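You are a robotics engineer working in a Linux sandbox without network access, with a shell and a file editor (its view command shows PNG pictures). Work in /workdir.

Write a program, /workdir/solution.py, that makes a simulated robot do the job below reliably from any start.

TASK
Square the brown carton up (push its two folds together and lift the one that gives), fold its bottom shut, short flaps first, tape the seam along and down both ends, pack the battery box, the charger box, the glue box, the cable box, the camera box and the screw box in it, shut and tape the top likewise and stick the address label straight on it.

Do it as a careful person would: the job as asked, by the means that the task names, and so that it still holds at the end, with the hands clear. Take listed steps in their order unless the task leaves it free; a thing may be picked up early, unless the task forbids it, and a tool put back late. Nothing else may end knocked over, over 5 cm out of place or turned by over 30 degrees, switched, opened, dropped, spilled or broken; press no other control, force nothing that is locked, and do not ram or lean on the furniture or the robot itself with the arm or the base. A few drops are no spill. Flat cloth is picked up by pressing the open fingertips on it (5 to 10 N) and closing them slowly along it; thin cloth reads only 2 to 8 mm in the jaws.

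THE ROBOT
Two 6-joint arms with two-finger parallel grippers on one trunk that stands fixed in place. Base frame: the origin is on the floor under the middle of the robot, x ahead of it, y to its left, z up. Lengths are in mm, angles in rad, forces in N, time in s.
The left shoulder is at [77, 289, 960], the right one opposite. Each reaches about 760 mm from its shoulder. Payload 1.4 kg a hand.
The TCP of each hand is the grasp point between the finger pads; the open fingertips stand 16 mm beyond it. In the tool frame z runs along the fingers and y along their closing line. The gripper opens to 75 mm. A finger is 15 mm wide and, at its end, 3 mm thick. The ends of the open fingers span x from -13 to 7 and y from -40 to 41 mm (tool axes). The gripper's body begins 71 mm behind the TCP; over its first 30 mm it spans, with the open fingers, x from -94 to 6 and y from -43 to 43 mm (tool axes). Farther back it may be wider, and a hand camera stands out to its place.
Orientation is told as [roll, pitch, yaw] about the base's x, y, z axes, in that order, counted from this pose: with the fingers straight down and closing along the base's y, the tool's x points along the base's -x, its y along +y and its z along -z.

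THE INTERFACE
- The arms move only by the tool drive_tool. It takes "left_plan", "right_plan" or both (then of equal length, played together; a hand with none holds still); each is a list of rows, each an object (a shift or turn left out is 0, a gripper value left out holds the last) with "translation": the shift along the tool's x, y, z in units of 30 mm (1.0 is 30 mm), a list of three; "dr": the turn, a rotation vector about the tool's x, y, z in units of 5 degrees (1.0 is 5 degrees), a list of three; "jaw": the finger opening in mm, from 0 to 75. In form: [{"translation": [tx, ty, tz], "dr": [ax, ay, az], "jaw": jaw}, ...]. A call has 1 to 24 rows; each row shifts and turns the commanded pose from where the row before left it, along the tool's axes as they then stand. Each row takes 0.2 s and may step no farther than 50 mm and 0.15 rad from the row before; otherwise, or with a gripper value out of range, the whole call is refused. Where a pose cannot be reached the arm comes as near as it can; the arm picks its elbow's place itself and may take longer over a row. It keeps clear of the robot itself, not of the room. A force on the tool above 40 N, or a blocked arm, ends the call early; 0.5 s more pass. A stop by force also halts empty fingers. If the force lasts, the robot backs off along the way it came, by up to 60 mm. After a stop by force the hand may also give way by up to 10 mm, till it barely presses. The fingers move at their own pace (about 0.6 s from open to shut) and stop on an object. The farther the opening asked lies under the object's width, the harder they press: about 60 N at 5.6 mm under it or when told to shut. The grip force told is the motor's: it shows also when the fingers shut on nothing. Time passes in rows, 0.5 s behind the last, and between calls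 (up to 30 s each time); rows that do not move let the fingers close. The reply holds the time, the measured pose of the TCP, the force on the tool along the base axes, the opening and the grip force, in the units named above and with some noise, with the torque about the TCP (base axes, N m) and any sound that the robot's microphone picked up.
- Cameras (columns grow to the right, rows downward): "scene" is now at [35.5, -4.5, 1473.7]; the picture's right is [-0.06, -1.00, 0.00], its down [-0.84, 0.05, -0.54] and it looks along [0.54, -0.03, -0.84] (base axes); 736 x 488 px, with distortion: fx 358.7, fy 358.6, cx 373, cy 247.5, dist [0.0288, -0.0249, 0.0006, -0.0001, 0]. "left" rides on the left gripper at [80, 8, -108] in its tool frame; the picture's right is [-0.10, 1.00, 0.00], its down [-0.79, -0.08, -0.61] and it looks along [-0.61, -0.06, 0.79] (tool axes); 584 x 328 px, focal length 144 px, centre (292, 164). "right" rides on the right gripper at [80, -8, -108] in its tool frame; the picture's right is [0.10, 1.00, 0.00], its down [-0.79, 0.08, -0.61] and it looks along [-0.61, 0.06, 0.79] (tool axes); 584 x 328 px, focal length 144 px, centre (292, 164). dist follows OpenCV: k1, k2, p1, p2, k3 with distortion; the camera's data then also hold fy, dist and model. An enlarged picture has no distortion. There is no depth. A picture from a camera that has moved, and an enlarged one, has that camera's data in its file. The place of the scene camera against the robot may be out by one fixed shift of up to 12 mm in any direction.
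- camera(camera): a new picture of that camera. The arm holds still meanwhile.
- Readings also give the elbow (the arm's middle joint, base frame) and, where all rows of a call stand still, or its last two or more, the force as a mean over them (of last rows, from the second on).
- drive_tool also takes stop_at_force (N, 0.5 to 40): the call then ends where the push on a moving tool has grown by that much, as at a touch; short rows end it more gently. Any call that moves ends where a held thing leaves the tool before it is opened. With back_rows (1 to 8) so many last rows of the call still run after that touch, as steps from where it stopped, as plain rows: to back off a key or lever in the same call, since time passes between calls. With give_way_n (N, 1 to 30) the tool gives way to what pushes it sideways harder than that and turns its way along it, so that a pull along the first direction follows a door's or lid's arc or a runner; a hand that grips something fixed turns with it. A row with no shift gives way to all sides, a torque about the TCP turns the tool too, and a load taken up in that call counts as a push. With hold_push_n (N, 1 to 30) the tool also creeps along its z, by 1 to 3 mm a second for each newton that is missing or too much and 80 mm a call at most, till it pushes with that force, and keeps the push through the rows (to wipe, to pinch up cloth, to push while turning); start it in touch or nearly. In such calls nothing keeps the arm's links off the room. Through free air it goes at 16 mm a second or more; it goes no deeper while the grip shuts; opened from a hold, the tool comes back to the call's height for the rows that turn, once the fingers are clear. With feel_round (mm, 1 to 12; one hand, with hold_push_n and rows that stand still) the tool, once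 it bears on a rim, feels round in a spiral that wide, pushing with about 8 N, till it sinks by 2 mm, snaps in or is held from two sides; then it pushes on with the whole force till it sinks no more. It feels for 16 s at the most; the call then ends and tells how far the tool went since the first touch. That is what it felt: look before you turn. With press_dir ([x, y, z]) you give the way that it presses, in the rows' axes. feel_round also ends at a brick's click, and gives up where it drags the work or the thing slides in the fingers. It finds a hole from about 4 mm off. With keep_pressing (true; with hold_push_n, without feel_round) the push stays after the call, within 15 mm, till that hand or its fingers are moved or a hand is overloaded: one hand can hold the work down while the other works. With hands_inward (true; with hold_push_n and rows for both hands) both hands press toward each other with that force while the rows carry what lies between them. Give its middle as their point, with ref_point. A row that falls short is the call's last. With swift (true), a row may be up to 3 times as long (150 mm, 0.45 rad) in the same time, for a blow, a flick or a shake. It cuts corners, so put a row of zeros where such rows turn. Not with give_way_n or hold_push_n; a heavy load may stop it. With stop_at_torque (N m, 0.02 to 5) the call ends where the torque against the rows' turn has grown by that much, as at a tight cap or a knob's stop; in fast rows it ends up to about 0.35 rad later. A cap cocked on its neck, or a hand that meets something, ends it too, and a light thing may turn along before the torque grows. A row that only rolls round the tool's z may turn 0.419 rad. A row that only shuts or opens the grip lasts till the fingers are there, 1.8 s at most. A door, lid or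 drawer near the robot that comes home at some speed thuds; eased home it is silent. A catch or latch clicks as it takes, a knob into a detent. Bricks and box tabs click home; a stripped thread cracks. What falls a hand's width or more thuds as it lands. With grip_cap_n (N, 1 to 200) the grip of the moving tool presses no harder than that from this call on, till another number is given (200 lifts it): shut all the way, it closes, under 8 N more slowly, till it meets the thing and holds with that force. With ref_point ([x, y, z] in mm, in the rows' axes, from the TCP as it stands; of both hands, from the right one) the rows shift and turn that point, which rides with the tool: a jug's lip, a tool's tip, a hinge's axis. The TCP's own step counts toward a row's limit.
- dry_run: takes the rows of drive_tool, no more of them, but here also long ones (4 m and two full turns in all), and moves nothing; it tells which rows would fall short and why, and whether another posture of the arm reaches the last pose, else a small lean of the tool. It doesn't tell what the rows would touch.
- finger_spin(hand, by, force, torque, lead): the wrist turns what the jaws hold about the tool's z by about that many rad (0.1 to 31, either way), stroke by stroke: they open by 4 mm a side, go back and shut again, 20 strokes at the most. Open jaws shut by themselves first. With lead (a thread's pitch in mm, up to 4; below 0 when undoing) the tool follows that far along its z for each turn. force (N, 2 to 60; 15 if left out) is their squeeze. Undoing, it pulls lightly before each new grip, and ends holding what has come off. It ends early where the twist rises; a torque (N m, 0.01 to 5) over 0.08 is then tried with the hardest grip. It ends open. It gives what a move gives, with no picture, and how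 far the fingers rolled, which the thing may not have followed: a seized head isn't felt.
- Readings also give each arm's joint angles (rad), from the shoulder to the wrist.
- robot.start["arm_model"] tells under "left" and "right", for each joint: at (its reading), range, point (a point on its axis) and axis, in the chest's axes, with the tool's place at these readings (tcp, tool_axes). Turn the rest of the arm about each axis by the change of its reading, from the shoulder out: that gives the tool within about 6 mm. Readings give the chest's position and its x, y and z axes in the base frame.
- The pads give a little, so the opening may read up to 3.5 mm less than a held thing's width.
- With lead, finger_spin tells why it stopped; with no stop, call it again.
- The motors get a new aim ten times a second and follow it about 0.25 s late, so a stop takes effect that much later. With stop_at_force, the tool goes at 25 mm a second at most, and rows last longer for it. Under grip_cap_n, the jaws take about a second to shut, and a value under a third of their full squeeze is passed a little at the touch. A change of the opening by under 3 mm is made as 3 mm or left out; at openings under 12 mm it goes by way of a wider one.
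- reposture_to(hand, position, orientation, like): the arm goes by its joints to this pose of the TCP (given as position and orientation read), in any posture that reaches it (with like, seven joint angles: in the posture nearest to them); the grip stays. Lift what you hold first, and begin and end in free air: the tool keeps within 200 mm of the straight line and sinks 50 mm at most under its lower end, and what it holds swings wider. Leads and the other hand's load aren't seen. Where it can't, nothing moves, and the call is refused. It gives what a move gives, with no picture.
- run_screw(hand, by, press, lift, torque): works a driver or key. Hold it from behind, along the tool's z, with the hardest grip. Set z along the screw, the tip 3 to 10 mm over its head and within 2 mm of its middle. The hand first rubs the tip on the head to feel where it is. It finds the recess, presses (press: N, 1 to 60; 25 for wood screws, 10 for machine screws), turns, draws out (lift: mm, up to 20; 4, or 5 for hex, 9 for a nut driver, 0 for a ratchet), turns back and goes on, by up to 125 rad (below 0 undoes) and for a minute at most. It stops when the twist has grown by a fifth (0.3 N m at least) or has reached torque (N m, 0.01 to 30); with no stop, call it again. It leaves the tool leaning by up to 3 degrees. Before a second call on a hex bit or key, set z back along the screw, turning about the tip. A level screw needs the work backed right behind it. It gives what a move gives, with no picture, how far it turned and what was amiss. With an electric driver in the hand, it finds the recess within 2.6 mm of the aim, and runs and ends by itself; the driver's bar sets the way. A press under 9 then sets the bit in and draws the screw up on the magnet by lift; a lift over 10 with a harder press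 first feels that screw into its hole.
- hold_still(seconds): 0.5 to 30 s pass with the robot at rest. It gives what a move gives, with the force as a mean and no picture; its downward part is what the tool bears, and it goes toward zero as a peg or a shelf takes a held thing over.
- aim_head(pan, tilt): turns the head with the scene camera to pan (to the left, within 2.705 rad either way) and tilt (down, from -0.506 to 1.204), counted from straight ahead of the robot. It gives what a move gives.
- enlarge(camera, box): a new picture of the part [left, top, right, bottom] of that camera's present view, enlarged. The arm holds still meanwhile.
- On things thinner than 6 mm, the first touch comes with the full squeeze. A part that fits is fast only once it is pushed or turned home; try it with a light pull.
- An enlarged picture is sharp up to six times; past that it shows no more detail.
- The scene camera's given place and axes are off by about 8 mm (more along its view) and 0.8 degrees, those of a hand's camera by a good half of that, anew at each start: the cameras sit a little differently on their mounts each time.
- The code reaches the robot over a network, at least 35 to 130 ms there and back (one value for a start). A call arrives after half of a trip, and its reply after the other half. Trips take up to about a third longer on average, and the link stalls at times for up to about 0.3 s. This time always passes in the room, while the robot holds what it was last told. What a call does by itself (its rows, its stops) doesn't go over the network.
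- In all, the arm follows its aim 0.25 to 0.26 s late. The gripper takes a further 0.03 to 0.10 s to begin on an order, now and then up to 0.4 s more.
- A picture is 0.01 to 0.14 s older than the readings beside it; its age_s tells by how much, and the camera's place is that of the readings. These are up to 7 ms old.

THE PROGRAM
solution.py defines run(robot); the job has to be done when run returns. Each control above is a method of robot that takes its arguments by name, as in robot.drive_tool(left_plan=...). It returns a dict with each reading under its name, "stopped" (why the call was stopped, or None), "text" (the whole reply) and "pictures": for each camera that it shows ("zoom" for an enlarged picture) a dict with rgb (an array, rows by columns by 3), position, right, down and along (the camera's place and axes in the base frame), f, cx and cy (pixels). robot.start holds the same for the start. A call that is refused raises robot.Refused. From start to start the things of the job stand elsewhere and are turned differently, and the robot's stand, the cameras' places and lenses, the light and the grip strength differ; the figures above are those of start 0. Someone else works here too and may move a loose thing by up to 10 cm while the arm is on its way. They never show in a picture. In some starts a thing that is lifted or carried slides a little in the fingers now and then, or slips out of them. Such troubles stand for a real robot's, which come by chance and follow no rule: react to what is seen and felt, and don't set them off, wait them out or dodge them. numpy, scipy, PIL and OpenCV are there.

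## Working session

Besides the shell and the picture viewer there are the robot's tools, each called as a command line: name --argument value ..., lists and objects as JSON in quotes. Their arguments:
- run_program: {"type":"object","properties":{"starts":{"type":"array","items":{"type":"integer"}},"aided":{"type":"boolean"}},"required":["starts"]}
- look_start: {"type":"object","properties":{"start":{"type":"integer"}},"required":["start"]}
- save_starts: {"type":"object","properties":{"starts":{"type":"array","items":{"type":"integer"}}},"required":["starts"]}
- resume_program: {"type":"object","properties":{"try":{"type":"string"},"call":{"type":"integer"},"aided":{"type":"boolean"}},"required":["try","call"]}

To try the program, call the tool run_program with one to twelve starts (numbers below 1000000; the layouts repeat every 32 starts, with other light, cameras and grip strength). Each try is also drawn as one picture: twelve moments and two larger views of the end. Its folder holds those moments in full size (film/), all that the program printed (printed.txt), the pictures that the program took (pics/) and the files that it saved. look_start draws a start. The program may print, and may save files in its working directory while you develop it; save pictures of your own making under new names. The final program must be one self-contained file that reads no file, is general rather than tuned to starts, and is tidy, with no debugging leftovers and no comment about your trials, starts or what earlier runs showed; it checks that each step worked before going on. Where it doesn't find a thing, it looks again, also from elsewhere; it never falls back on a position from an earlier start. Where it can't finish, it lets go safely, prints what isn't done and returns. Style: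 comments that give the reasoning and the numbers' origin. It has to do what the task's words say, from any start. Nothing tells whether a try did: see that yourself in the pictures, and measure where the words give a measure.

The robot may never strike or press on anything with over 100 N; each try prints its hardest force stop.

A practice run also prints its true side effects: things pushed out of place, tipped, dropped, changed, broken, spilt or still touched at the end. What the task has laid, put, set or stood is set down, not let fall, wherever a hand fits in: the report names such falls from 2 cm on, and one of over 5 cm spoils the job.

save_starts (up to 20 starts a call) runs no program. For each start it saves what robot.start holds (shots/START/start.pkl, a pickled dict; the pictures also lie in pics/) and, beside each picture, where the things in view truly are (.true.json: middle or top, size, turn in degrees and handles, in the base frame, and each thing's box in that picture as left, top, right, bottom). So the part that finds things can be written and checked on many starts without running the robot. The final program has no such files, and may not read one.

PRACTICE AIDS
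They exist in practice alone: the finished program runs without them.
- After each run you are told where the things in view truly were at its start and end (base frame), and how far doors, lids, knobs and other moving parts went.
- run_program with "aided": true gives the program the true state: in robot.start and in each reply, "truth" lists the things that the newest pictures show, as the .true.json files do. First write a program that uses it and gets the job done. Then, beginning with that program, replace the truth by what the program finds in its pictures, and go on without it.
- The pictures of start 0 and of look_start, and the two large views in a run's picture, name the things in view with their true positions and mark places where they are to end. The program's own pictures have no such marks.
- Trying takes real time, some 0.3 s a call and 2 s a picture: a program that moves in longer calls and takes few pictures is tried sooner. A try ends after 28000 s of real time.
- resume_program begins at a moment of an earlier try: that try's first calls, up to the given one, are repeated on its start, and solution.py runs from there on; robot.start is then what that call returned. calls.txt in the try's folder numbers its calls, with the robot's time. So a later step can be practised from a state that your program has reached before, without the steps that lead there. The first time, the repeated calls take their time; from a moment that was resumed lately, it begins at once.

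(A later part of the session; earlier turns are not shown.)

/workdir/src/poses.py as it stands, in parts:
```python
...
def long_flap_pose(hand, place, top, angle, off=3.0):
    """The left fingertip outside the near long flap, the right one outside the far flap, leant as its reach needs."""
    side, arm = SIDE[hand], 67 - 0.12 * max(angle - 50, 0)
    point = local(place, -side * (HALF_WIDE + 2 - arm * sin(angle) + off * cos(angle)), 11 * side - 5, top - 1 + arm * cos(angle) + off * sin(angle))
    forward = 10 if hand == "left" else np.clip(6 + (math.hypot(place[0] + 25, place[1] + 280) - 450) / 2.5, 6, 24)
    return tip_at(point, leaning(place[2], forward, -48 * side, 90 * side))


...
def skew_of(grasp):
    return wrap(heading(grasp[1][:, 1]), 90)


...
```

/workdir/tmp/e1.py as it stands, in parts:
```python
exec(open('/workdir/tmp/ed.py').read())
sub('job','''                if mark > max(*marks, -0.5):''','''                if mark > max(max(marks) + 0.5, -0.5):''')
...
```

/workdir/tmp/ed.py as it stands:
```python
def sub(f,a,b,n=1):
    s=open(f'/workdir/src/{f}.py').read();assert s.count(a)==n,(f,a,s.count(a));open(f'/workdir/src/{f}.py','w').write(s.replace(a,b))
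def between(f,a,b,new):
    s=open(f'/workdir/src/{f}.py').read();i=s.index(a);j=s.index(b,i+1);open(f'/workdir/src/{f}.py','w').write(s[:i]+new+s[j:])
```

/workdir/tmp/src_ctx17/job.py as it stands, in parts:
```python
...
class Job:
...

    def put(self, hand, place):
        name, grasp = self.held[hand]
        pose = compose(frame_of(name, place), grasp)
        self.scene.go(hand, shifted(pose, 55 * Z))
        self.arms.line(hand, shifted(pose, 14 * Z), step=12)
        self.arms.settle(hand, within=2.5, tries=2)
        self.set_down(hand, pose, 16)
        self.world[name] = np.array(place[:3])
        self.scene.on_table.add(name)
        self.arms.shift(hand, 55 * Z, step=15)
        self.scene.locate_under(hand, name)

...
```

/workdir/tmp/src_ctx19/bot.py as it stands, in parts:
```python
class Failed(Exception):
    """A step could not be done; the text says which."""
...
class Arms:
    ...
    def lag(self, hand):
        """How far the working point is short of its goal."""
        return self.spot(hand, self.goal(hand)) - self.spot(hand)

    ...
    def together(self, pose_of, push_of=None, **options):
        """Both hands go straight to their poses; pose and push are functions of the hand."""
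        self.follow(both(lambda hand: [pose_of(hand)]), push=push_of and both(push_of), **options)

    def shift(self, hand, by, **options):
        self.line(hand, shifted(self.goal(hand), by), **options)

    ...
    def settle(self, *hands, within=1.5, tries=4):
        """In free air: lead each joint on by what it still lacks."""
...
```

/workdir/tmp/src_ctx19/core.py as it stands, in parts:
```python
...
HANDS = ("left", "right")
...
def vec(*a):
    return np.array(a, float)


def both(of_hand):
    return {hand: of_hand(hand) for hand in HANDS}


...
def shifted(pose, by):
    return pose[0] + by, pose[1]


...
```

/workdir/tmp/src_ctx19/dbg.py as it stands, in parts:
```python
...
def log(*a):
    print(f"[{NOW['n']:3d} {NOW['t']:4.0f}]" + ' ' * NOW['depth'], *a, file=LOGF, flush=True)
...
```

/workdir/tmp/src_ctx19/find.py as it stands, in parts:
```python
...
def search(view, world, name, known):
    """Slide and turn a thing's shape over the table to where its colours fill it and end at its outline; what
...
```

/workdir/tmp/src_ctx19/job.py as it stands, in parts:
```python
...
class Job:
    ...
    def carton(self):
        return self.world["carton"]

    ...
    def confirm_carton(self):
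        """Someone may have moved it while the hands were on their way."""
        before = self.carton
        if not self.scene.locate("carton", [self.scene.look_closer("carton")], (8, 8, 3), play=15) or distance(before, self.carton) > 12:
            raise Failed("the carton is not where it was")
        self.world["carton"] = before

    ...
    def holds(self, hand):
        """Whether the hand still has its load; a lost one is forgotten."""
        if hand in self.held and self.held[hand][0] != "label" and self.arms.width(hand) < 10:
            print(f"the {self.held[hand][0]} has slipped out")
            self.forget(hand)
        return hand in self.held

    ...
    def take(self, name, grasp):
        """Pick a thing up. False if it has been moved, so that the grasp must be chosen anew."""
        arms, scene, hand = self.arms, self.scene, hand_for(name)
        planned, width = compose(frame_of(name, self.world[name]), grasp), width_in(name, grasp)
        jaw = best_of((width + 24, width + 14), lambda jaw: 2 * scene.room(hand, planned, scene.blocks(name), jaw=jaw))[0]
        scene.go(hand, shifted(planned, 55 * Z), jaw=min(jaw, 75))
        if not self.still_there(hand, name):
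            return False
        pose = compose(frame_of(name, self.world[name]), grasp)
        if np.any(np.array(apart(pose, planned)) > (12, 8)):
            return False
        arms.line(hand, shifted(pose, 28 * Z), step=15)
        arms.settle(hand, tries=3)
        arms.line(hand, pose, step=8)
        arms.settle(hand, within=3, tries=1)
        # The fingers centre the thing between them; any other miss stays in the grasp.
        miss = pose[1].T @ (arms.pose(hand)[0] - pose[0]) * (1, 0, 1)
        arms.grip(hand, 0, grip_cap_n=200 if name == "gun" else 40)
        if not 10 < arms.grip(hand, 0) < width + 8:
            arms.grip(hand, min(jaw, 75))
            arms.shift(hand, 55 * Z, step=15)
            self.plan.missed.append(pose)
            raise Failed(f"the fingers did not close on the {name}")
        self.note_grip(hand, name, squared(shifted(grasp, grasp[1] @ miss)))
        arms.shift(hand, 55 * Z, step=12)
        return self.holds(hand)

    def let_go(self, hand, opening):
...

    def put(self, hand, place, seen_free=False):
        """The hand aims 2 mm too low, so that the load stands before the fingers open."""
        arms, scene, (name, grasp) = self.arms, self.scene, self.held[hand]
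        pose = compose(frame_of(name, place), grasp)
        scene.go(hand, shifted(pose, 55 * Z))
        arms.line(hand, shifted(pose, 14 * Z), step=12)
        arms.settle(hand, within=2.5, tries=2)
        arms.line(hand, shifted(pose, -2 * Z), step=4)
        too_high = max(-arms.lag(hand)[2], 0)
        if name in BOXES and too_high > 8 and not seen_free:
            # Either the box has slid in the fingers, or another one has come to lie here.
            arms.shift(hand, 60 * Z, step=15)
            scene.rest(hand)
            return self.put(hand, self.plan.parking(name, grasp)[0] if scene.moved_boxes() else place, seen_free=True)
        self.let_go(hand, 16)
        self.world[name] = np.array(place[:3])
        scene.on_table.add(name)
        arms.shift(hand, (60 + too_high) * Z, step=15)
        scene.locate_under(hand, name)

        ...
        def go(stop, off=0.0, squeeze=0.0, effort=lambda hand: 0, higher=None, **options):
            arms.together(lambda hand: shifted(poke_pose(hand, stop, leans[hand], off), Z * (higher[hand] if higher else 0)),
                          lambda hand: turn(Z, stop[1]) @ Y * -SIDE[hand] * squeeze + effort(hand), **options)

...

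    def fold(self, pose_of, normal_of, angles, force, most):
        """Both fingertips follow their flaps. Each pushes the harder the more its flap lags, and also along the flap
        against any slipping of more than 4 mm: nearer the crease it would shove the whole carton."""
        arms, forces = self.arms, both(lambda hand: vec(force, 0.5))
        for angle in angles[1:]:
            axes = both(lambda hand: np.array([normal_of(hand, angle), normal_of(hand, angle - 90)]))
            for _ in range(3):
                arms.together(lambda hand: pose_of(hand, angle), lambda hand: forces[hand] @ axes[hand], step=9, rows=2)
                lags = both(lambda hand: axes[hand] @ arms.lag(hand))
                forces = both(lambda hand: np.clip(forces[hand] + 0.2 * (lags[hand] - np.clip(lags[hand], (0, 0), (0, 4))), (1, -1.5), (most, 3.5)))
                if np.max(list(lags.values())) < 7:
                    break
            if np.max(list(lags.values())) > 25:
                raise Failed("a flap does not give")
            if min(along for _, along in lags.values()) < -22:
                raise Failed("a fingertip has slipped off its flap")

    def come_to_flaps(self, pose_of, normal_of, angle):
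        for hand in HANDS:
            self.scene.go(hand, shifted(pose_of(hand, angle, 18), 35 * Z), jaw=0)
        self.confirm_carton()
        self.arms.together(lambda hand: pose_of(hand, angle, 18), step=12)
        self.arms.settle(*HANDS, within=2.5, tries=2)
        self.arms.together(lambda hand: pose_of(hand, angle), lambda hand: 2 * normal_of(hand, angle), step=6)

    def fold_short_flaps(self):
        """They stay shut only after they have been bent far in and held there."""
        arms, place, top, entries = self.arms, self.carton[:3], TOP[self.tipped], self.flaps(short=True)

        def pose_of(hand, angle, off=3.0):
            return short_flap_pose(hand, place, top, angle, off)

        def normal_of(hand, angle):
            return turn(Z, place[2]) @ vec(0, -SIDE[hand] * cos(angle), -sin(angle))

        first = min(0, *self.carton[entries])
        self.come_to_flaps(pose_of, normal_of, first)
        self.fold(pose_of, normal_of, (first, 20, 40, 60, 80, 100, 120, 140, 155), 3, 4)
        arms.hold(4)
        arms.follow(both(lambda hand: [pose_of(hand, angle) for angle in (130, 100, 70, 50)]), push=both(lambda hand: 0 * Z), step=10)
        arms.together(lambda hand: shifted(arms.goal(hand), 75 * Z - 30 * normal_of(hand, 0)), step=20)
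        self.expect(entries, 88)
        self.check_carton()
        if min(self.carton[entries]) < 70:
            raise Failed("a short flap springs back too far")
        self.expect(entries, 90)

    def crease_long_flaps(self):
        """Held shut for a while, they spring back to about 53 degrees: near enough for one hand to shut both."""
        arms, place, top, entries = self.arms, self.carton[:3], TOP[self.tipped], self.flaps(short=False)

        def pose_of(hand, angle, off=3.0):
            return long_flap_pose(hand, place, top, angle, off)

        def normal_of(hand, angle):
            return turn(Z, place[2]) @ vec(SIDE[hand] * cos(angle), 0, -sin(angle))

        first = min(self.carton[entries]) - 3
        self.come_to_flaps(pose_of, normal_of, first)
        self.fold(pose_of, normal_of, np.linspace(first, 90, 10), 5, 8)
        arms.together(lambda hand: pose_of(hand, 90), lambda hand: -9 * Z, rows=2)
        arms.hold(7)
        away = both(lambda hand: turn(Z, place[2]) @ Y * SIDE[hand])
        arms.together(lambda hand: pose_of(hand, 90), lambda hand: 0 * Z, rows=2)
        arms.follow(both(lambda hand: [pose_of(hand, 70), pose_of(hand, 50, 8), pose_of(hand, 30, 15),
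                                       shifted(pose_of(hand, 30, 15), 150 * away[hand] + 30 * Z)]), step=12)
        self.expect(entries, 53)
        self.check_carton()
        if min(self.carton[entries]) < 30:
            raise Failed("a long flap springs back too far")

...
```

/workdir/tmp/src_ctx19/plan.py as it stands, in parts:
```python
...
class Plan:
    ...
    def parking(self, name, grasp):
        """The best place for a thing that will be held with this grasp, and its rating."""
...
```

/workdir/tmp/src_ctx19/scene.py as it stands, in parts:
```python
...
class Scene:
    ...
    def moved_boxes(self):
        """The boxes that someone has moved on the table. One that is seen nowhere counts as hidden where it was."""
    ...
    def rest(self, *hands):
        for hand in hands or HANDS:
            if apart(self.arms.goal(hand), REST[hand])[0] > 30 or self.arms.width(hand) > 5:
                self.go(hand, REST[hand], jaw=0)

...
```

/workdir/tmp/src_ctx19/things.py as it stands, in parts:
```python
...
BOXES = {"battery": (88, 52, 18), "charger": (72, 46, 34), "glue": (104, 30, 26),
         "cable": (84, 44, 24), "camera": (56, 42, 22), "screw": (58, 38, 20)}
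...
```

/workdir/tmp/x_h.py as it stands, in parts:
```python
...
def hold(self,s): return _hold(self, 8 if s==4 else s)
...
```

resume_program --try "runs/112_start1038" --call 316 --aided true

```text
start 1038: the program ran to its end; ended at 687 s after 62 calls; force stops 0; side effects: none; picture: runs/114_start1038/film.png
truly, at the start (base frame, mm): battery box middle [285.0, -15.0, 749.0], turned 2.0 degrees; brown carton inside top [345.0, -205.0, 828.0], turned -90.0 degrees; charger box middle [240.0, 65.0, 757.0], turned -93.0 degrees; glue box middle [343.0, 63.0, 753.0], turned 13.0 degrees; cable box middle [415.0, -15.0, 752.0], turned -2.0 degrees; camera box middle [421.0, 141.0, 751.0], turned 111.0 degrees; screw box middle [286.0, 201.0, 750.0], turned 6.0 degrees; address label middle [565.0, 50.0, 815.0], turned -90.0 degrees; brown carton left wall middle [390.0, -170.0, 749.0], turned to 2.0 degrees (shut 90.0, open 0.0); brown carton left bottom flap middle [300.0, -170.0, 749.0], turned to 0.0 degrees (shut 90.0, open 0.0); brown carton front bottom flap middle [296.0, -205.0, 742.0], turned to 0.0 degrees (shut 90.0, open 0.0); brown carton left top flap middle [480.0, -170.0, 749.0], turned to 0.0 degrees (shut 90.0, open 0.0); brown carton front top flap middle [484.0, -205.0, 742.0], turned to 0.0 degrees (shut 90.0, open 0.0); brown carton back wall middle [390.0, -375.0, 752.0], turned to 178.0 degrees (shut 90.0, open 0.0); brown carton back bottom flap middle [296.0, -375.0, 752.0], turned to 0.0 degrees (shut 90.0, open 0.0); brown carton back top flap middle [484.0, -375.0, 752.0], turned to 0.0 degrees (shut 90.0, open 0.0)
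truly, at the end (base frame, mm): brown carton middle [264.0, 2.0, 876.0], turned -95.0 degrees; battery box middle [423.0, 331.0, 749.0], turned 0.0 degrees; charger box middle [334.0, 332.0, 757.0], turned 91.0 degrees; glue box middle [377.0, 256.0, 753.0], turned 0.0 degrees; cable box middle [421.0, 180.0, 752.0], turned 0.0 degrees; camera box middle [255.0, 330.0, 751.0], turned 90.0 degrees; screw box middle [284.0, 207.0, 750.0], turned -45.0 degrees; address label middle [565.0, 50.0, 815.0], turned -90.0 degrees; red tape gun middle [317.0, -727.0, 769.0], turned 6.0 degrees
truly, parts that move: brown carton left wall turns from 90 (shut) to 0 (open) degrees: 2 at the start, 2 to 92.1 on the way, 91.6 at the end; brown carton left bottom flap turns from 90 (shut) to 0 (open) degrees: 0 at the start, -0.5 to 154.2 on the way, 93.4 at the end; brown carton front bottom flap turns from 90 (shut) to 0 (open) degrees: 0 at the start, -1.8 to 90.3 on the way, 53.2 at the end; brown carton left top flap turns from 90 (shut) to 0 (open) degrees: 0 at the start, 0 to 0 on the way, 0 at the end; brown carton front top flap turns from 90 (shut) to 0 (open) degrees: 0 at the start, 0 to 0.8 on the way, 0.8 at the end; brown carton back wall turns from 90 (shut) to 0 (open) degrees: 178 at the start, 87.9 to 178 on the way, 88.4 at the end; brown carton back bottom flap turns from 90 (shut) to 0 (open) degrees: 0 at the start, -2 to 90.4 on the way, 53.1 at the end; brown carton back top flap turns from 90 (shut) to 0 (open) degrees: 0 at the start, 0 to 0 on the way, 0 at the end
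Not done: fold the bottom flaps; tape the bottom; stand it upright; pack the battery box; pack the charger box; pack the glue box; pack the cable box; pack the camera box; pack the screw box; fold the top flaps; tape the top; stick the label on; put the tape gun back; clear the hands
```

```bash
cd /workdir; grep TRUE runs/114_start1038/log.txt | cut -c1-150
```

```text
[ 35  649]     TRUE inside [348.0, -6.0, 921.0] -94.0 lb=93 lw=92 fb=7 bb=11 rb=91 rw=92 
[ 37  650]     TRUE inside [348.0, -6.0, 921.0] -95.0 lb=93 lw=92 fb=8 bb=12 rb=91 rw=92 
[ 39  652]     TRUE inside [348.0, -7.0, 921.0] -95.0 lb=93 lw=92 fb=11 bb=19 rb=91 rw=92 
[ 41  653]     TRUE inside [349.0, -7.0, 921.0] -95.0 lb=93 lw=92 fb=12 bb=20 rb=91 rw=92 
[ 43  654]     TRUE inside [352.0, -8.0, 921.0] -95.0 lb=93 lw=92 fb=21 bb=32 rb=91 rw=92 
[ 45  655]     TRUE inside [353.0, -7.0, 921.0] -95.0 lb=93 lw=92 fb=34 bb=51 rb=91 rw=92 
[ 47  656]     TRUE inside [354.0, -6.0, 921.0] -95.0 lb=93 lw=92 fb=50 bb=58 rb=91 rw=92 
[ 49  657]     TRUE inside [354.0, -6.0, 921.0] -95.0 lb=93 lw=92 fb=66 bb=68 rb=91 rw=92 
[ 51  659]     TRUE inside [352.0, -6.0, 921.0] -95.0 lb=93 lw=92 fb=80 bb=80 rb=91 rw=92 
[ 53  660]     TRUE inside [351.0, -6.0, 921.0] -95.0 lb=93 lw=92 fb=90 bb=86 rb=91 rw=92 
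[ 55  661]     TRUE inside [351.0, -6.0, 921.0] -95.0 lb=93 lw=92 fb=90 bb=90 rb=91 rw=92 
```

```bash
cd /workdir && grep -n "def carton_faces\|def carton_shape\|def shape_of" -A30 src/things.py | sed -n 1,70p; grep -n "def squared\|def skew_of\|def frame_of\|def grasps_for" -A9 src/*.py | cut -d- -f2- | cut -c1-170 | head -60
```

```text
80:def carton_shape(state):
81-    """The state is x, y, yaw, the angle of the walls (0 flat, 90 square) and the flaps' angles (0 open,
82-    90 shut): left, back, right and front at the bottom, then at the top. The carton begins lying on its
83-    front wall, bottom toward -x; the last entry tells how often it has been tipped away from the robot."""
84-    tipped = round(state[TIPPED])
85-    lean = 2 * HALF_WIDE * vec(0, -cos(state[3]), sin(state[3]))
86-    hinges = [vec(0, HALF_LONG, -HALF_WIDE), vec(0, HALF_LONG, -HALF_WIDE) + lean,
87-              vec(0, -HALF_LONG, -HALF_WIDE) + lean, vec(0, -HALF_LONG, -HALF_WIDE)]
88-    parts = []
89-    for side in range(4):
90-        start, run = hinges[side], hinges[(side + 1) % 4] - hinges[side]
91-        along = unit(run)
92-        out, high = np.cross(along, X), HALF_HIGH - (4 if side % 2 == 0 else 0)
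93-        parts.append(start - high * X + CORNERS @ [2 * high * X, run, CARD * out])
94-        for end, angle in ((-1, state[4 + side]), (1, state[8 + side])):
95-            edge, face = end * cos(angle) * X - sin(angle) * out, end * sin(angle) * X + cos(angle) * out
96-            root = start + 3 * along + end * high * X + CARD / 2 * (out - face)
97-            parts.append(root + CORNERS @ [FLAP * edge, run - 6 * along, CARD * face])
98-    middle, K = on_table(state, MIDDLE[tipped])
99-    return [("card", p) for p in placed(parts, (middle, K @ turn(Y, 90 * tipped)))]
100-
101-
102:def shape_of(name, *state):
103-    if name in BOXES:
104-        return box_shape(name, state)
105-    if name == "gun":
106-        return gun_shape(on_table(state, GUN_HEIGHT))
107-    return {"carton": carton_shape, "label": label_shape, "board": board_shape}[name](state)
src/poses.py:81:def frame_of(name, state):
82-    return on_table(state, GUN_HEIGHT if name == "gun" else TABLE)
83-
84-
src/poses.py:85:def grasps_for(name, upright=False):
86-    """Tool poses in a thing's own frame, the plainest first. For packing only nearly upright ones will do; they hold
87-    a box 18 mm off its middle, so that the hand's bulk and its camera both fit between the carton's ends. A thing that
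88-    lies far off and crosswise is taken askew."""
89-    if name == "gun":
90-        others = [(skew, forward, roll) for skew in (0, 25, -25) for forward, roll in ((0, 0), (15, 0), (30, 0), (40, 0), (15, 180), (-15, 180), (-15, 0))]
91-        return [TAPE_GRIP] + [(CARRY_POINT, leaning(skew, forward, 0, roll)) for skew, forward, roll in others if not upright]
92-    length, _, height = BOXES[name]
93-    # Leant farther to the side, the higher finger would pass over the box.
94-    slants = itertools.product((0, 20, -20), (0, 9, -9))
-
src/poses.py:106:def skew_of(grasp):
107-    return wrap(heading(grasp[1][:, 1]), 90)
108-
109-
src/poses.py:110:def squared(grasp):
111-    """The grasp once the closing fingers have turned the thing square to them."""
112-    return grasp[0], turn(Z, -skew_of(grasp)) @ grasp[1]
113-
114-
115-def width_in(name, grasp):
116-    """How wide the thing is between the fingers, which cover some 30 mm of its length."""
117-    across = 21.0 if name == "gun" else BOXES[name][1 if abs(grasp[1][1, 1]) > 0.7 else 0]
118-    return (across + 30 * abs(sin(skew_of(grasp)))) / cos(skew_of(grasp))
119-
```

```bash
cd /workdir && cat tmp/ed.py && cat > tmp/e_19a.py <<'E'
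exec(open('/workdir/tmp/ed.py').read())
sub('poses', ', 11 * side - 5, top - 1', ', 8 * side - 5, top - 1')
between('job', '    def fold(self, pose_of, normal_of, angles, force, most):', '    def fold_short_flaps(self):', '''    def fold(self, pose_of, normal_of, stages, force, most):
        """Both fingertips follow their flaps through stages that give each hand an angle. Each pushes the harder the
        more its flap lags, and also along the flap against any slipping of more than 4 mm: nearer the crease it would
        shove the whole carton."""
        arms, first, forces = self.arms, stages[0], both(lambda hand: vec(force, 0.5))
        for hand in HANDS:
            self.scene.go(hand, shifted(pose_of(hand, first[hand], 18), 35 * Z), jaw=0)
        self.confirm_carton()
        arms.together(lambda hand: pose_of(hand, first[hand], 18), step=12)
        arms.settle(*HANDS, within=2.5, tries=2)
        arms.together(lambda hand: pose_of(hand, first[hand]), lambda hand: 2 * normal_of(hand, first[hand]), step=6)
        for angles in stages[1:]:
            axes = both(lambda hand: np.array([normal_of(hand, angles[hand]), normal_of(hand, angles[hand] - 90)]))
            for _ in range(3):
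                arms.together(lambda hand: pose_of(hand, angles[hand]), lambda hand: forces[hand] @ axes[hand], step=9, rows=2)
                lags = both(lambda hand: axes[hand] @ arms.lag(hand))
                forces = both(lambda hand: np.clip(forces[hand] + 0.2 * (lags[hand] - np.clip(lags[hand], (0, 0), (0, 4))), (1, -1.5), (most, 3.5)))
                if np.max(list(lags.values())) < 7:
                    break
            if np.max(list(lags.values())) > 25:
                raise Failed("a flap does not give")
            if min(along for _, along in lags.values()) < -22:
                raise Failed("a fingertip has slipped off its flap")

''')
sub('job', '''        """They stay shut only after they have been bent far in and held there."""''',
 '''        """They stay shut only after they have been bent far in and held there; the longer while the carton is empty,
        for then a long flap that rubs on them shoves it away."""''')
sub('job', '''        first = min(0, *self.carton[entries])
        self.come_to_flaps(pose_of, normal_of, first)
        self.fold(pose_of, normal_of, (first, 20, 40, 60, 80, 100, 120, 140, 155), 3, 4)
        arms.hold(4)
''', '''        angles = (min(0, *self.carton[entries]), 20, 40, 60, 80, 100, 120, 140, 155)
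        self.fold(pose_of, normal_of, [dict.fromkeys(HANDS, angle) for angle in angles], 3, 4)
        arms.hold(4 if self.packed else 8)
''')
sub('job', '''        first = min(self.carton[entries]) - 3
        self.come_to_flaps(pose_of, normal_of, first)
        self.fold(pose_of, normal_of, np.linspace(first, 90, 10), 5, 8)
''', '''        def stage(angle):
            """The fingertips must push alike, or the carton slides. So a flap that stands farther in than the other
            is bent along with it for the 20 degrees that a crease takes to yield, and then waits for it."""
            return both(lambda hand: np.clip(start[hand] + min(angle - least, 20), angle, 90))

        start = dict(zip(HANDS, self.carton[entries[::-1] if self.tipped == 1 else entries] - 3))
        least = min(start.values())
        self.fold(pose_of, normal_of, [stage(angle) for angle in np.linspace(least, 90, 10)], 5, 8)
''')
sub('job', '''    def put(self, hand, place, seen_free=False):''', '''    def put(self, hand, place):''')
sub('job', '''        if name in BOXES and too_high > 8 and not seen_free:
            # Either the box has slid in the fingers, or another one has come to lie here.
            arms.shift(hand, 60 * Z, step=15)
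            scene.rest(hand)
            return self.put(hand, self.plan.parking(name, grasp)[0] if scene.moved_boxes() else place, seen_free=True)
''', '''        if name in BOXES and too_high > 15 and place is not self.world[name]:
            # The box has slid far in the fingers, or another one (18 mm high at least) has come to lie here. It goes
            # back to where it was taken: the hand is in the way of a look, and a load is not carried off the table.
            arms.shift(hand, 60 * Z, step=15)
            self.put(hand, self.world[name])
            scene.rest(hand)
            scene.moved_boxes()
            raise Failed(f"the {name} did not come down at its new place")
''')
sub('job', '''        arms.shift(hand, 55 * Z, step=12)
        return self.holds(hand)
''', '''        self.world[name] = self.world[name] + skew_of(grasp) * Z
        arms.shift(hand, 55 * Z, step=12)
        return self.holds(hand)
''')
E
python3 tmp/e_19a.py && grep -n "come_to_flaps\|seen_free\|\.rest(" src/job.py && sed -n '/def tape(self/,/def back_off/p' src/job.py
```

```text
def sub(f,a,b,n=1):
    s=open(f'/workdir/src/{f}.py').read();assert s.count(a)==n,(f,a,s.count(a));open(f'/workdir/src/{f}.py','w').write(s.replace(a,b))
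def between(f,a,b,new):
    s=open(f'/workdir/src/{f}.py').read();i=s.index(a);j=s.index(b,i+1);open(f'/workdir/src/{f}.py','w').write(s[:i]+new+s[j:])
40:        self.scene.rest(*(hand for hand in HANDS if hand == "left" or hand not in self.held))
82:        self.scene.rest(hand)
134:            scene.rest(hand)
146:            self.scene.rest()
219:        self.scene.rest()
223:        self.scene.rest()
227:        self.scene.rest()
628:        self.scene.rest("left")
670:            scene.rest()
739:        scene.rest("left")
772:        self.scene.rest()
    def tape(self):
        self.check_carton()
        if not self.tape_laid:
            if distance(self.carton, self.plan.taping) > 14:
                self.lay_gun_down()
                self.move_to(self.plan.taping)
            if self.carton[self.flaps(short=False)].min() < 35:
                self.lay_gun_down()
                self.fold_flaps()
                self.move_to(self.plan.taping)
            if not self.holds("right"):
                self.world["slip"] = np.zeros(6)
                self.fetch("gun")
                self.check_carton()
            self.lay_tape()
            self.tape_laid = True
        self.scene.rest("left")
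        self.lay_gun_down()
        self.check_carton()
        taped, self.tape_laid = self.scene.sees_tape(TOP[self.tipped]), False
        if not taped:
            raise Failed("the tape does not run along the seam and down both ends")
        self.expect(self.flaps(short=False), 90)

    # ---- packing

    def over_carton(self):
        """The left hand's pose above the open top."""
        return best_of((entry_pose(self.carton, lean) for lean in (12, 18, 24, 30)), lambda pose: self.scene.room("left", pose, []))[0]

    def pack(self, name):
        arms, scene = self.arms, self.scene
        if name in self.packed:
            return
        self.check_carton()
        if name not in scene.on_table and not self.holds("left"):
            # It has slipped out of the fingers, maybe over the carton.
            scene.go("left", self.over_carton())
            if scene.sees_inside(name):
                return self.packed.add(name)
        if self.holds("left") and distance(self.carton, self.plan.packing) > 14:
            self.park(name)
        self.move_to(self.plan.packing)
        self.fetch(name)
        entry, inside = self.over_carton(), packing_pose(self.carton, name, self.held["left"][1])
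        scene.go("left", entry)
        if not self.holds("left"):
            raise Failed("the load was lost on the way")
        self.confirm_carton()
        arms.settle("left", within=3, tries=2)
        arms.line("left", blend(entry, inside, 0.8), step=15)
        self.packed.add(name)
        arms.line("left", shifted(inside, 10 * Z), step=10)
        arms.line("left", shifted(inside, -2 * Z), step=4)
        self.let_go("left", 13)
        arms.line("left", blend(inside, entry, 0.2), step=8)
        arms.line("left", entry, step=20)
        if not scene.sees_inside(name):
            scene.rest()
            if scene.seek(name):
                self.packed.remove(name)
                raise Failed("the box lies on the table")

    # ---- label

    def take_label(self):
        arms, scene, plan = self.arms, self.scene, self.plan
        self.check_carton()
        self.world["label"] = np.r_[scene.feeder, LABEL_HEIGHT]
        if not scene.locate("label", [scene.look_closer("label")], (8, 8, 3)):
            scene.find("label")
        scene.feeder = self.world["label"][:3]
        if plan.labelling_needs(self.carton[:3])[1] < 0.5:
            self.move_to(plan.choose(places_near(self.carton, range(325, 461, 15), range(-20, -261, -20), range(0, 61, 15)), plan.labelling_needs))
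        grasp = plan.label_grasp(self.carton)[0]

        def pose(along, up):
            return label_pose(self.world["label"], along, self.world["label"][3] + up, *grasp)

        def on_feeder():
            return scene.locate("label", [scene.look("left")], (5, 5, 2, 5), play=12)

        scene.go("left", pose(-95, 30), jaw=24)
        if not on_feeder():
            raise Failed("the label is not where it was")
        arms.line("left", pose(-75, 0), step=12)
        arms.settle("left")
        arms.line("left", pose(LABEL_GRIP, 0), step=6)
        arms.settle("left", tries=2)
        # The label will slant as the fingers do: they rise first, so that they do not dig it into the feeder.
        rise = LABEL_STIFF * cos(grasp[2])
        arms.line("left", pose(LABEL_GRIP, rise), step=3)
        arms.grip("left", 0)
        arms.follow({"left": [pose(LABEL_GRIP - back, rise + up) for back, up in ((10, 8), (30, 25), (60, 60), (100, 140))]}, step=7)
        if on_feeder():
            raise Failed("the label has stayed on its feeder")
        self.held["left"] = "label", grasp[:2]
        # It hangs down at about 47 degrees.
        hanging = np.array([(21, 0, -22, 38), (50, 0, -51, 38)])
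        arms.arm["left"].carried = carried_along(hanging, inverse(label_pose(np.zeros(3), 0, 0, *grasp[:2])))

    def stick_label(self):
        arms, scene = self.arms, self.scene
        if not self.holds("left"):
            self.take_label()
        top, spot, grasp = TOP[3], label_spot(self.carton), self.held["left"][1]
        scene.go("left", label_pose(spot, -11, top + 110, *grasp))
        arms.line("left", label_pose(spot, -11, top + 88, *grasp))
        arms.settle("left")
        # Its far end touches first, and the hand swings down about that.
        arms.follow({"left": [label_pose(spot, along, top + up, *grasp) for along, up in ((-11, 70), (-21, 55), (-31, 35), (-39, 18), (-42, 10))]}, step=6)
        arms.arm["left"].carried = EMPTY

        def dab(along, across, then=lambda: None):
            arms.line("right", dab_pose(spot, along, across, 12), step=15)
            arms.line("right", dab_pose(spot, along, across), push=-4 * Z, step=4)
            then()
            arms.line("right", dab_pose(spot, along, across, 12), push=0 * Z, step=6)

        def slip_off():
            arms.grip("left", 14)
            arms.line("left", label_pose(spot, -85, top + 11, *grasp), step=5)
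            self.forget("left")

        scene.go("right", dab_pose(spot, 42, 0, 40), jaw=0)
        dab(42, 0, slip_off)
        arms.line("left", label_pose(spot, -130, top + 50, *grasp))
        scene.rest("left")
        for along, across in ((0, 0), (-42, 22), (-42, -22), (42, -22), (42, 22)):
            dab(along, across)
        arms.shift("right", 40 * Z)
        self.check_carton()
        self.world["label"] = np.r_[spot, top]
        if not scene.locate("label", [scene.look_closer("carton")]):
            raise Failed("the label is not on the carton")

    def return_gun(self):
        for _ in range(4):
            self.refind("gun")
            if self.holds("right") and self.plan.grasp_room("gun", self.gun_home, self.held["right"][1], self.scene.blocks("gun")) > -0.8:
                self.put("right", self.gun_home)
            self.lay_gun_down()
            # Well within the 50 mm and 30 degrees that are allowed.
            if np.linalg.norm((self.world["gun"] - self.gun_home)[:2]) < 25 and abs(wrap(self.world["gun"][2] - self.gun_home[2])) < 15:
                return
            blocks = self.scene.blocks("gun")
            grasp, mark = best_of(grasps_for("gun"), lambda grasp: min(self.plan.grasp_room("gun", self.world["gun"], grasp, blocks),
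                                                                      self.plan.grasp_room("gun", self.gun_home, squared(grasp), blocks)))
            if mark < -0.3:
                self.park("gun")
            else:
                self.take("gun", grasp)
        raise Failed("the tape gun could not be put back")

    # ---- the whole

    def free_hands(self):
        """Whatever is still held is laid down."""
        if self.holds("left") and self.held["left"][0] in BOXES:
            self.park(self.held["left"][0])
        self.scene.rest()

    def steps(self):
        def closing(end):
            return [(f"fold the {end} flaps", self.fold_flaps), (f"tape the {end}", self.tape)]

        return [("look round", self.look_round), ("make room", self.make_room), ("square the carton up", self.square_up),
                ("turn its bottom up", lambda: self.tip_till(1)), *closing("bottom"), ("stand it upright", lambda: self.tip_till(3)),
                *((f"pack the {name} box", functools.partial(self.pack, name)) for name in BOXES),
                *closing("top"), ("stick the label on", self.stick_label)]

    def back_off(self):
```

```bash
cd /workdir && grep PLAN runs/112_start1037/log.txt; awk '/===== square/{c++} /===== turn its/{c=0} c==1' runs/112_start1037/log.txt | grep -v 'FIT \(battery\|charger\|glue\|cable\|camera\|screw\)\|FIT carton 0\.[0-7]' | sed 's/0\.     0\.     0\..*//; s/ w0 / /g' | cut -c1-170 | awk '/slide_flat/{s=1;print;next} /FIT|> /{s=0} !s' | head -120
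```

```text
[ 42   78] PLAN [370. -50.   0.] [410. -85.  44.] [370. -50.   0.] [ 455. -280.   -8.] table [  228. -1000.   848.   332.] board [ 724.5 -359.5   -0.4]
[146  229] ===== square the carton up
[147  232] m15 l:[148 543 982] lag[4 0 2] P[0 0 0] 
[148  235] m9 r:[ 151 -543  984] lag[0 0 0] P[0 0 0] 
[149  235] FIT carton 1.00 [149] [ 477.3 -317.4    3.1    2.     
[149  235] > keep_room
[150  235] > slide_flat [ 455. -280.   -8.]
[164  271] FIT carton 1.00 [164] [ 461.6 -294.6   -6.7    2.     
[164  271] > slide_flat [ 455. -280.   -8.]
[178  304] FIT carton 1.00 [178] [ 456.7 -287.5   -7.8    2.     
[178  304] > square_once
[178  304]  > hold_ledge
[179  310]   m24 l:[541 224 878] lag[-235 -507 -108] P[0 0 0] 
[180  315]   m19 l:[ 300 -280  768] lag[ 6 -3  2] P[0 0 0] 
[182  316]   m3 l:[ 306 -291  749] lag[ 5 -1  1] P[0 0 0] 
[183  317]   m1 l:[ 308 -295  750] lag[3 3 0] P[0 0 0] 
[184  318]   m1 l:[ 311 -288  746] lag[ 0 -4  4] P[0 0 0] 
[185  319]   m1 l:[ 310 -291  748] lag[ 1 -1  2] P[0 0 0] 
[186  319]   m1 l:[ 311 -292  751] lag[ 0  0 -1] P[0 0 0] 
[187  322]   m8 l:[ 312 -295  744] lag[-1  3 -9] P[0 0 0] 
[188  323]   m4 l:[ 315 -294  750] lag[-1  2  0] P[0 0 0] 
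[189  324]   m1 l:[ 314 -291  750] lag[ 0 -1  0] P[0 0 0] 
[190  325]   m1 l:[ 318 -293  752] lag[-3  1 -2] P[0 0 0] 
[191  325]   m1 l:[ 316 -291  750] lag[-2 -1  0] P[0 0 0] 
[192  327]   m5 l:[ 328 -297  753] lag[ 4  3 -2] P[0 0 0] 
[193  328]   m1 l:[ 330 -296  751] lag[ 1  2 -1] P[0 0 0] 
[194  329]   m1 l:[ 331 -295  750] lag[0 1 0] P[0 0 0] 
[195  330]   m4 l:[ 336 -295  747] lag[-1  0 -2] P[0 0 0] 
[196  332]   m4 l:[ 336 -294  744] lag[ 0 -1  1] P[  2   0 -10] LEAD83/0.11 
[196  332]  EXC square_once Failed('the right hand cannot reach [ 388. -603.  783.]')
[196  332] > back_off
[197  333]  m3 l:[ 337 -295  747] lag[-1  2 -3] P[0 0 0] r:[ 149 -543  990] lag[ 1 -1 -2] P[0 0 0] 
[198  334]  m6 l:[ 323 -275  808] lag[-3  1 -2] P[0 0 0] 
[199  336]  m4 r:[ 150 -545 1027] lag[0 2 1] P[0 0 0] 
[200  342] m24 l:[464 428 902] lag[-313  114   82] P[0 0 0] 
[201  345] m15 l:[149 543 983] lag[ 3 -1  1] P[0 0 0] 
[202  346] m2 r:[ 150 -542  985] lag[ 1  0 -1] P[0 0 0] 
[203  346] FIT carton 1.00 [203] [ 465.2 -291.1   -9.4    2.     
[203  346] > keep_room
[204  346] > slide_flat [ 455. -280.   -8.]
[218  380] FIT carton 1.00 [218] [ 463.2 -288.3   -9.6    2.     
[218  380] > slide_flat [ 455. -280.   -8.]
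[232  414] FIT carton 1.00 [232] [ 462.8 -287.3   -9.8    2.     
[232  414] > square_once
[232  414]  > hold_ledge
[233  419]   m24 l:[544 207 878] lag[-232 -484 -108] P[0 0 0] 
[234  424]   m18 l:[ 304 -280  767] lag[8 3 3] P[0 0 0] 
[236  424]   FIT carton 0.99 [236] [ 462.6 -287.3   -9.8    2.     
[237  425]   m2 l:[ 303 -280  749] lag[9 2 1] P[0 0 0] 
[238  426]   m1 l:[ 307 -281  751] lag[ 5  3 -1] P[0 0 0] 
[239  427]   m1 l:[ 311 -276  747] lag[ 1 -2  3] P[0 0 0] 
[240  428]   m1 l:[ 313 -276  748] lag[ 0 -2  2] P[0 0 0] 
[241  428]   m1 l:[ 316 -277  752] lag[-4  0 -2] P[0 0 0] 
[242  431]   m8 l:[ 317 -279  744] lag[-5  2 -9] P[0 0 0] 
[243  432]   m4 l:[ 319 -278  749] lag[-3  0  1] P[0 0 0] 
[244  433]   m1 l:[ 317 -279  752] lag[-1  1 -2] P[0 0 0] 
[245  434]   m1 l:[ 318 -278  750] lag[-2  0 -1] P[0 0 0] 
[246  434]   m1 l:[ 317 -276  750] lag[-1 -2  0] P[0 0 0] 
[247  436]   m5 l:[ 332 -280  750] lag[ 1 -1  0] P[0 0 0] 
[248  437]   m1 l:[ 333 -281  748] lag[ 0 -1  2] P[0 0 0] 
[249  438]   m1 l:[ 334 -280  750] lag[-1 -1  0] P[0 0 0] 
[250  438]   m1 l:[ 333 -279  747] lag[ 0 -2  3] P[0 0 0] 
[251  440]   m4 l:[ 337 -283  747] lag[ 0  1 -2] P[0 0 0] 
[252  441]   m4 l:[ 335 -282  744] lag[1 0 1] P[  2   0 -10] LEAD80/0.12 
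[253  444]  m10 r:[ 383 -586  768] lag[-1  1  3] P[0 0 0] 
[254  445]  m2 r:[ 381 -583  751] lag[ 1 -2  0] P[0 0 0] 
[255  446]  m4 r:[ 381 -584  742] lag[ 0 -1 -4] P[ 0  0 -3] 
[258  451]  m14 r:[ 385 -568  748] lag[0 0 0] P[0 0 0] 
[258  451]  EXC square_once Failed('a move was cut short (stopped in row 10 (right hand): the force on the tool passed its limit at 40 N (the readings are from after the 
[258  451] > back_off
[259  452]  m3 l:[ 337 -288  751] lag[1 0 0] P[0 0 0] r:[ 385 -569  748] lag[1 1 0] P[0 0 0] 
[260  454]  m6 l:[ 321 -265  808] lag[ 2 -1  4] P[0 0 0] 
[261  455]  m6 r:[ 373 -587  808] lag[0 0 1] P[0 0 0] 
[262  461] m24 l:[454 441 903] lag[-302  102   81] P[0 0 0] 
[263  464] m14 l:[150 540 981] lag[2 3 3] P[0 0 0] 
[264  467] m9 r:[ 149 -543  982] lag[2 0 2] P[0 0 0] 
[265  467] FIT carton 1.00 [265] [ 470.6 -275.   -10.1    2.     
[265  467] > keep_room
[266  467] > slide_flat [ 455. -280.   -8.]
[280  500] FIT carton 1.00 [280] [ 463.5 -275.7   -8.2    2.     
[280  500] > square_once
[280  500]  > hold_ledge
[281  506]   m24 l:[541 208 877] lag[-228 -479 -107] P[0 0 0] 
[282  511]   m18 l:[ 309 -271  765] lag[4 1 5] P[0 0 0] 
[284  511]   FIT carton 0.99 [284] [ 463.3 -275.6   -8.2    2.     
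[285  512]   m2 l:[ 308 -271  746] lag[5 0 4] P[0 0 0] 
[286  513]   m1 l:[ 314 -271  750] lag[-1  1  0] P[0 0 0] 
[287  515]   m8 l:[ 315 -272  744] lag[-2  2 -9] P[0 0 0] 
[288  516]   m4 l:[ 317 -271  746] lag[0 0 4] P[0 0 0] 
[289  517]   m1 l:[ 317 -270  751] lag[-1  0 -1] P[0 0 0] 
[290  518]   m1 l:[ 318 -272  751] lag[-1  2 -1] P[0 0 0] 
[291  519]   m1 l:[ 317 -270  748] lag[ 0 -1  1] P[0 0 0] 
[292  520]   m5 l:[ 332 -272  751] lag[ 1 -1 -1] P[0 0 0] 
[293  521]   m1 l:[ 334 -274  749] lag[0 0 1] P[0 0 0] 
[294  523]   m4 l:[ 336 -275  746] lag[ 1  1 -1] P[0 0 0] 
[295  524]   m4 l:[ 336 -275  743] lag[2 1 1] P[  2   0 -10] LEAD84/0.12 
[296  527]  m10 r:[ 393 -577  768] lag[-2  2  4] P[0 0 0] 
[297  528]  m2 r:[ 390 -574  751] lag[ 0 -1  1] P[0 0 0] 
[298  529]  m4 r:[ 390 -574  743] lag[ 0 -1 -5] P[ 0  0 -3] 
[299  533]  m15 r:[ 393 -561  744] lag[-1  7 -1] P[ 1  4 -3] 
[300  535]  m6 r:[ 400 -557  769] lag[-4  7 -5] P[0 2 3] 
[301  538]  m16 r:[ 412 -523  842] lag[-6 17 -5] P[0 1 1] 
[302  538]  FIT carton 0.93 [302] [ 469.2 -268.8   -6.    36.9    
[303  542]  m11 r:[ 432 -500  865] lag[-20  39  11] P[0 1 1] 
[304  546]  m22 r:[ 404 -541  783] lag[-3  4  3] P[0 0 0] 
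[304  546]  EXC square_once Failed('the walls are caught')
[304  546] > back_off
[305  548]  m3 l:[ 349 -270  747] lag[-3  1 -3] P[0 0 0] r:[ 404 -543  781] lag[-1  2  2] P[0 0 0] 
[306  550]  m6 l:[ 330 -249  803] lag[ 0 -1  2] P[0 0 0] 
[307  551]  m6 r:[ 391 -559  844] lag[ 0 -1  1] P[0 0 0] 
[308  558] m24 l:[ 433  349 1053] lag[-281  194  -69] P[0 0 0] 
[309  562] m20 l:[147 541 980] lag[5 1 4] P[0 0 0] 
[310  565] m9 r:[ 153 -542  983] lag[-2 -1  1] P[0 0 0] 
[311  565] FIT carton 0.97 [311] [ 471.9 -257.9   -4.4   12.7    
[311  565] > keep_room
[312  565] > slide_flat [ 455. -280.   -8.]
[326  602] FIT carton 1.00 [326] [ 461.9 -278.2   -8.     2.4    
[326  602] > square_once
[326  602]  > hold_ledge
[327  608]   m24 l:[543 207 876] lag[-231 -480 -106] P[0 0 0] 
[328  612]   m18 l:[ 310 -275  773] lag[ 1  2 -3] P[0 0 0] 
```

```bash
cd /workdir && grep -n '^\[181' runs/112_start1037/log.txt | cut -c1-120; cat > tmp/sqstat.py <<'E'
import sys,re,glob
import numpy as np
for run in sys.argv[1:]:
  for d in sorted(glob.glob(f'runs/{run}_start*')):
    try: L=open(d+'/log.txt').read().split('\n')
    except: continue
    for i,l in enumerate(L):
        if '> square_once' in l:
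            j=i+2;seq=[];fits=[];dl=None
            while j<len(L) and '=====' not in L[j] and '> ' not in L[j]:
                m=re.search(r'FIT carton ([\d.]+) \[[\d, ]+\] \[([^\]]+)\]',L[j])
                if m: fits.append((float(m[1]),np.array(m[2].split(),float)[:4].round().astype(int).tolist()));seq.append('F')
                m=re.search(r'r:\[[^\]]+\] lag\[([^\]]+)\]',L[j])
                if m: seq.append(int(np.linalg.norm(np.array(m[1].split(),float))))
                if 'EXC' in L[j]: seq.append('EXC')
                j+=1
            print(d[5:],fits[:2],*seq[3:14])
E
python3 tmp/sqstat.py 105 111 112 | cut -c1-170; awk '/===== square/{c++} c==1' runs/112_start1038/log.txt | sed -n '/> square_once/,/back_off/p' | sed 's/0\.     0\.     0\..*//; s/ w0 / /g' | cut -c1-130 | sed -n 14,31p
```

```text
230:[181  315]   FIT carton 0.71 [181] [ 461.6 -293.5   -6.7    2.     0.     0.     0.     0.     0.     0.     0.     
105_start17 [(0.95, [520, -125, -15, 2]), (0.99, [529, -116, -13, 36])] 1 3 2 4 15 F 3 21 16 81 3
105_start19 [(0.82, [478, -28, 15, 2]), (0.92, [481, -21, 17, 37])] 3 1 4 4 8 18 F 3 26 24 81
105_start20 [(0.6, [436, -290, -13, 2]), (0.95, [447, -283, -12, 36])] 4 1 4 4 6 13 F 1 22 18 80
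105_start28 [(0.95, [467, -109, -6, 2]), (0.99, [478, -100, -5, 36])] 3 3 5 15 F 3 23 18 81 1 2
105_start30 [(0.7, [469, -128, -16, 2]), (0.92, [480, -116, -15, 36])] 1 2 5 6 9 F 2 19 13 79 3
105_start4 [(0.34, [497, -266, -7, 2]), (0.97, [494, -258, -8, 2])] 3 2 2 3 6 10 19 F 1 26 22
105_start5 [(0.77, [445, -266, -7, 2]), (0.96, [454, -256, -6, 35])] 3 2 3 2 7 14 F 4 22 18 81
105_start5 []
105_start5 []
105_start5 []
105_start5 []
105_start5 []
105_start5 []
105_start7 [(0.99, [518, -84, -4, 2]), (1.0, [528, -76, -2, 36])] 3 2 1 2 8 16 F 2 23 21 80
111_start1 [(0.76, [505, -146, 1, 2]), (1.0, [513, -138, 2, 37])] 4 2 1 4 9 16 F 9 3 24 23
111_start12 [(0.76, [474, -180, 0, 2]), (0.91, [483, -170, 1, 36])] 4 2 4 15 F 4 3 23 22 80 1
111_start46 [(0.94, [467, -227, -8, 2]), (0.98, [474, -218, -6, 36])] 4 4 5 15 F 7 3 20 16 81 1
111_start5 [(0.77, [444, -265, -7, 2]), (0.97, [451, -257, -5, 35])] 4 4 7 17 F 5 3 23 18 81 2
111_start50 [(0.91, [452, -289, -15, 2]), (0.98, [459, -284, -14, 36])] 7 0 3 6 10 18 F 13 4 26 22
111_start6 [(0.9, [463, -61, -8, 2]), (0.94, [470, -51, -5, 37])] 5 1 1 6 8 17 F 12 4 21 17
111_start8 [(0.99, [499, -174, -9, 2]), (0.98, [505, -165, -7, 37])] 1 2 4 6 15 F 7 6 23 19 81
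111_start9 [(0.78, [478, -120, 0, 2]), (0.94, [485, -111, 3, 35])] 3 3 4 15 F 8 4 24 21 80 0
112_start1024 [(0.75, [491, -180, -14, 2]), (0.99, [500, -170, -12, 38])] 5 1 2 4 7 16 F 12 2 21 19
112_start1025 [(0.58, [519, -146, 1, 2]), (0.99, [528, -139, 1, 37])] 4 3 5 4 7 16 F 9 1 24 23
112_start1026 [(0.81, [497, -141, 2, 2]), (0.87, [503, -135, 5, 38])] 4 4 3 7 11 18 F 13 3 27 23
112_start1027 [(0.75, [467, -228, -7, 2]), (1.0, [476, -220, -7, 36])] 2 2 5 15 F 5 3 22 18 81 2
112_start1035 [(0.91, [467, -147, 7, 2]), (0.93, [475, -137, 9, 36])] 3 2 1 3 8 17 F 11 3 23 20
112_start1037 [(0.71, [462, -294, -7, 2])]
112_start1037 [(0.36, [466, -296, -9, 2]), (0.99, [463, -287, -10, 2])] 2 4 0 EXC
112_start1037 [(0.07, [470, -285, -7, 2]), (0.99, [463, -276, -8, 2])] 1 5 7 9 18 F 45 5 EXC
112_start1037 [(0.43, [467, -284, -7, 2]), (1.0, [461, -278, -8, 2])] 3 5 4 11 7 11 18 F 9 4 23
112_start1038 [(1.0, [467, -226, -7, 2]), (0.97, [474, -216, -5, 36])] 5 7 8 17 F 42 4 EXC
112_start1038 [(1.0, [472, -216, -7, 2]), (0.93, [477, -209, -5, 39])] 8 2 5 7 13 16 F 13 4 23 21
[222  373]   m1 l:[ 319 -223  744] lag[2 0 1] P[0 0 0] 
[223  374]   m1 l:[ 321 -223  746] lag[0 0 0] P[0 0 0] 
[224  376]   m5 l:[ 337 -224  745] lag[ 0 -1  0] P[0 0 0] 
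[225  377]   m4 l:[ 340 -227  742] lag[ 2  2 -2] P[0 0 0] 
[226  379]   m4 l:[ 338 -226  738] lag[4 1 2] P[  2   0 -10] LEAD81/0.12 
[227  382]  m10 r:[ 396 -525  771] lag[ 2 -1  0] P[0 0 0] 
[228  383]  m2 r:[ 397 -525  753] lag[ 1 -1 -1] P[0 0 0] 
[229  384]  m4 r:[ 395 -522  742] lag[ 3 -4 -3] P[ 0  0 -3] 
[230  388]  m14 r:[ 399 -512  743] lag[ 1  7 -2] P[ 1  4 -3] 
[231  389]  m6 r:[ 407 -508  767] lag[-3  7 -4] P[0 2 3] 
[232  393]  m16 r:[ 421 -473  839] lag[-8 15 -4] P[0 1 1] 
[233  393]  FIT carton 0.97 [233] [ 474.2 -216.5   -5.    36.2    
[234  396]  m11 r:[ 438 -448  865] lag[-20  36   9] P[0 1 1] 
[235  401]  m22 r:[ 409 -492  782] lag[-1  4  2] P[0 0 0] 
[235  401]  EXC square_once Failed('the walls are caught')
[235  401] > back_off
[257  455] > square_once
[257  455]  > hold_ledge
```

```bash
cd /workdir && awk '/===== square/{c++} c==1' runs/112_start1038/log.txt | grep ' l:\[' | sed 's/ w0 / /g' | cut -c1-100 | sed -n '/^\[21[4-9]\|^\[22[0-6]\|^\[236\|^\[26[1-9]\|^\[27[0-3]/p'; ls runs/112_start1038/pics | grep -a '^2[2-9].*png' | tr '\n' ' '; ls runs/112_start1037/pics | grep -a '^3[0-9].*png' | tr '\n' ' '
```

```text
[214  365]   m3 l:[ 318 -222  749] lag[-2  0  1] P[0 0 0] 
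[215  366]   m1 l:[ 318 -227  753] lag[-2  5 -3] P[0 0 0] 
[216  367]   m1 l:[ 316 -220  746] lag[ 0 -2  4] P[0 0 0] 
[217  368]   m1 l:[ 315 -222  747] lag[1 0 3] P[0 0 0] 
[218  368]   m1 l:[ 315 -223  750] lag[1 1 0] P[0 0 0] 
[219  371]   m8 l:[ 315 -223  739] lag[ 1  1 -4] P[0 0 0] 
[220  372]   m3 l:[ 319 -222  743] lag[ 2 -1  2] P[0 0 0] 
[221  373]   m1 l:[ 322 -222  744] lag[-1 -1  1] P[0 0 0] 
[222  373]   m1 l:[ 319 -223  744] lag[2 0 1] P[0 0 0] 
[223  374]   m1 l:[ 321 -223  746] lag[0 0 0] P[0 0 0] 
[224  376]   m5 l:[ 337 -224  745] lag[ 0 -1  0] P[0 0 0] 
[225  377]   m4 l:[ 340 -227  742] lag[ 2  2 -2] P[0 0 0] 
[226  379]   m4 l:[ 338 -226  738] lag[4 1 2] P[  2   0 -10] LEAD81/0.12 
[236  403]  m3 l:[ 350 -222  742] lag[-3  1 -4] P[0 0 0] r:[ 409 -494  781] lag[0 2 1] P[0 0 0] 
[261  466]   m3 l:[ 323 -215  748] lag[-2  1  2] P[0 0 0] 
[262  467]   m1 l:[ 323 -218  751] lag[-1  4 -1] P[0 0 0] 
[263  468]   m1 l:[ 322 -212  747] lag[-1 -2  3] P[0 0 0] 
[264  469]   m1 l:[ 322 -211  748] lag[-1 -2  2] P[0 0 0] 
[265  470]   m1 l:[ 323 -214  751] lag[-2  0 -1] P[0 0 0] 
[266  472]   m8 l:[ 321 -214  739] lag[ 1  0 -4] P[0 0 0] 
[267  473]   m3 l:[ 326 -215  746] lag[-1  0 -1] P[0 0 0] 
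[268  474]   m1 l:[ 325 -214  744] lag[ 0 -1  1] P[0 0 0] 
[269  476]   m5 l:[ 342 -216  746] lag[ 0  0 -1] P[0 0 0] 
[270  477]   m4 l:[ 345 -217  742] lag[ 1  0 -2] P[0 0 0] 
[271  479]   m4 l:[ 343 -216  738] lag[ 3 -1  1] P[  2   0 -10] LEAD78/0.11 
226_left.png 230_zoom.png 231_zoom.png 246_zoom.png 250_left.png 272_zoom.png 282_zoom.png 283_zoom.png 298_zoom.png 304_zoom.png 305_zoom.png 321_zoom.png 324_left.png 325_zoom.png 344_zoom.png 354_zoom.png 355_zoom.png 370_zoom.png 373_left.png 374_zoom.png 
```

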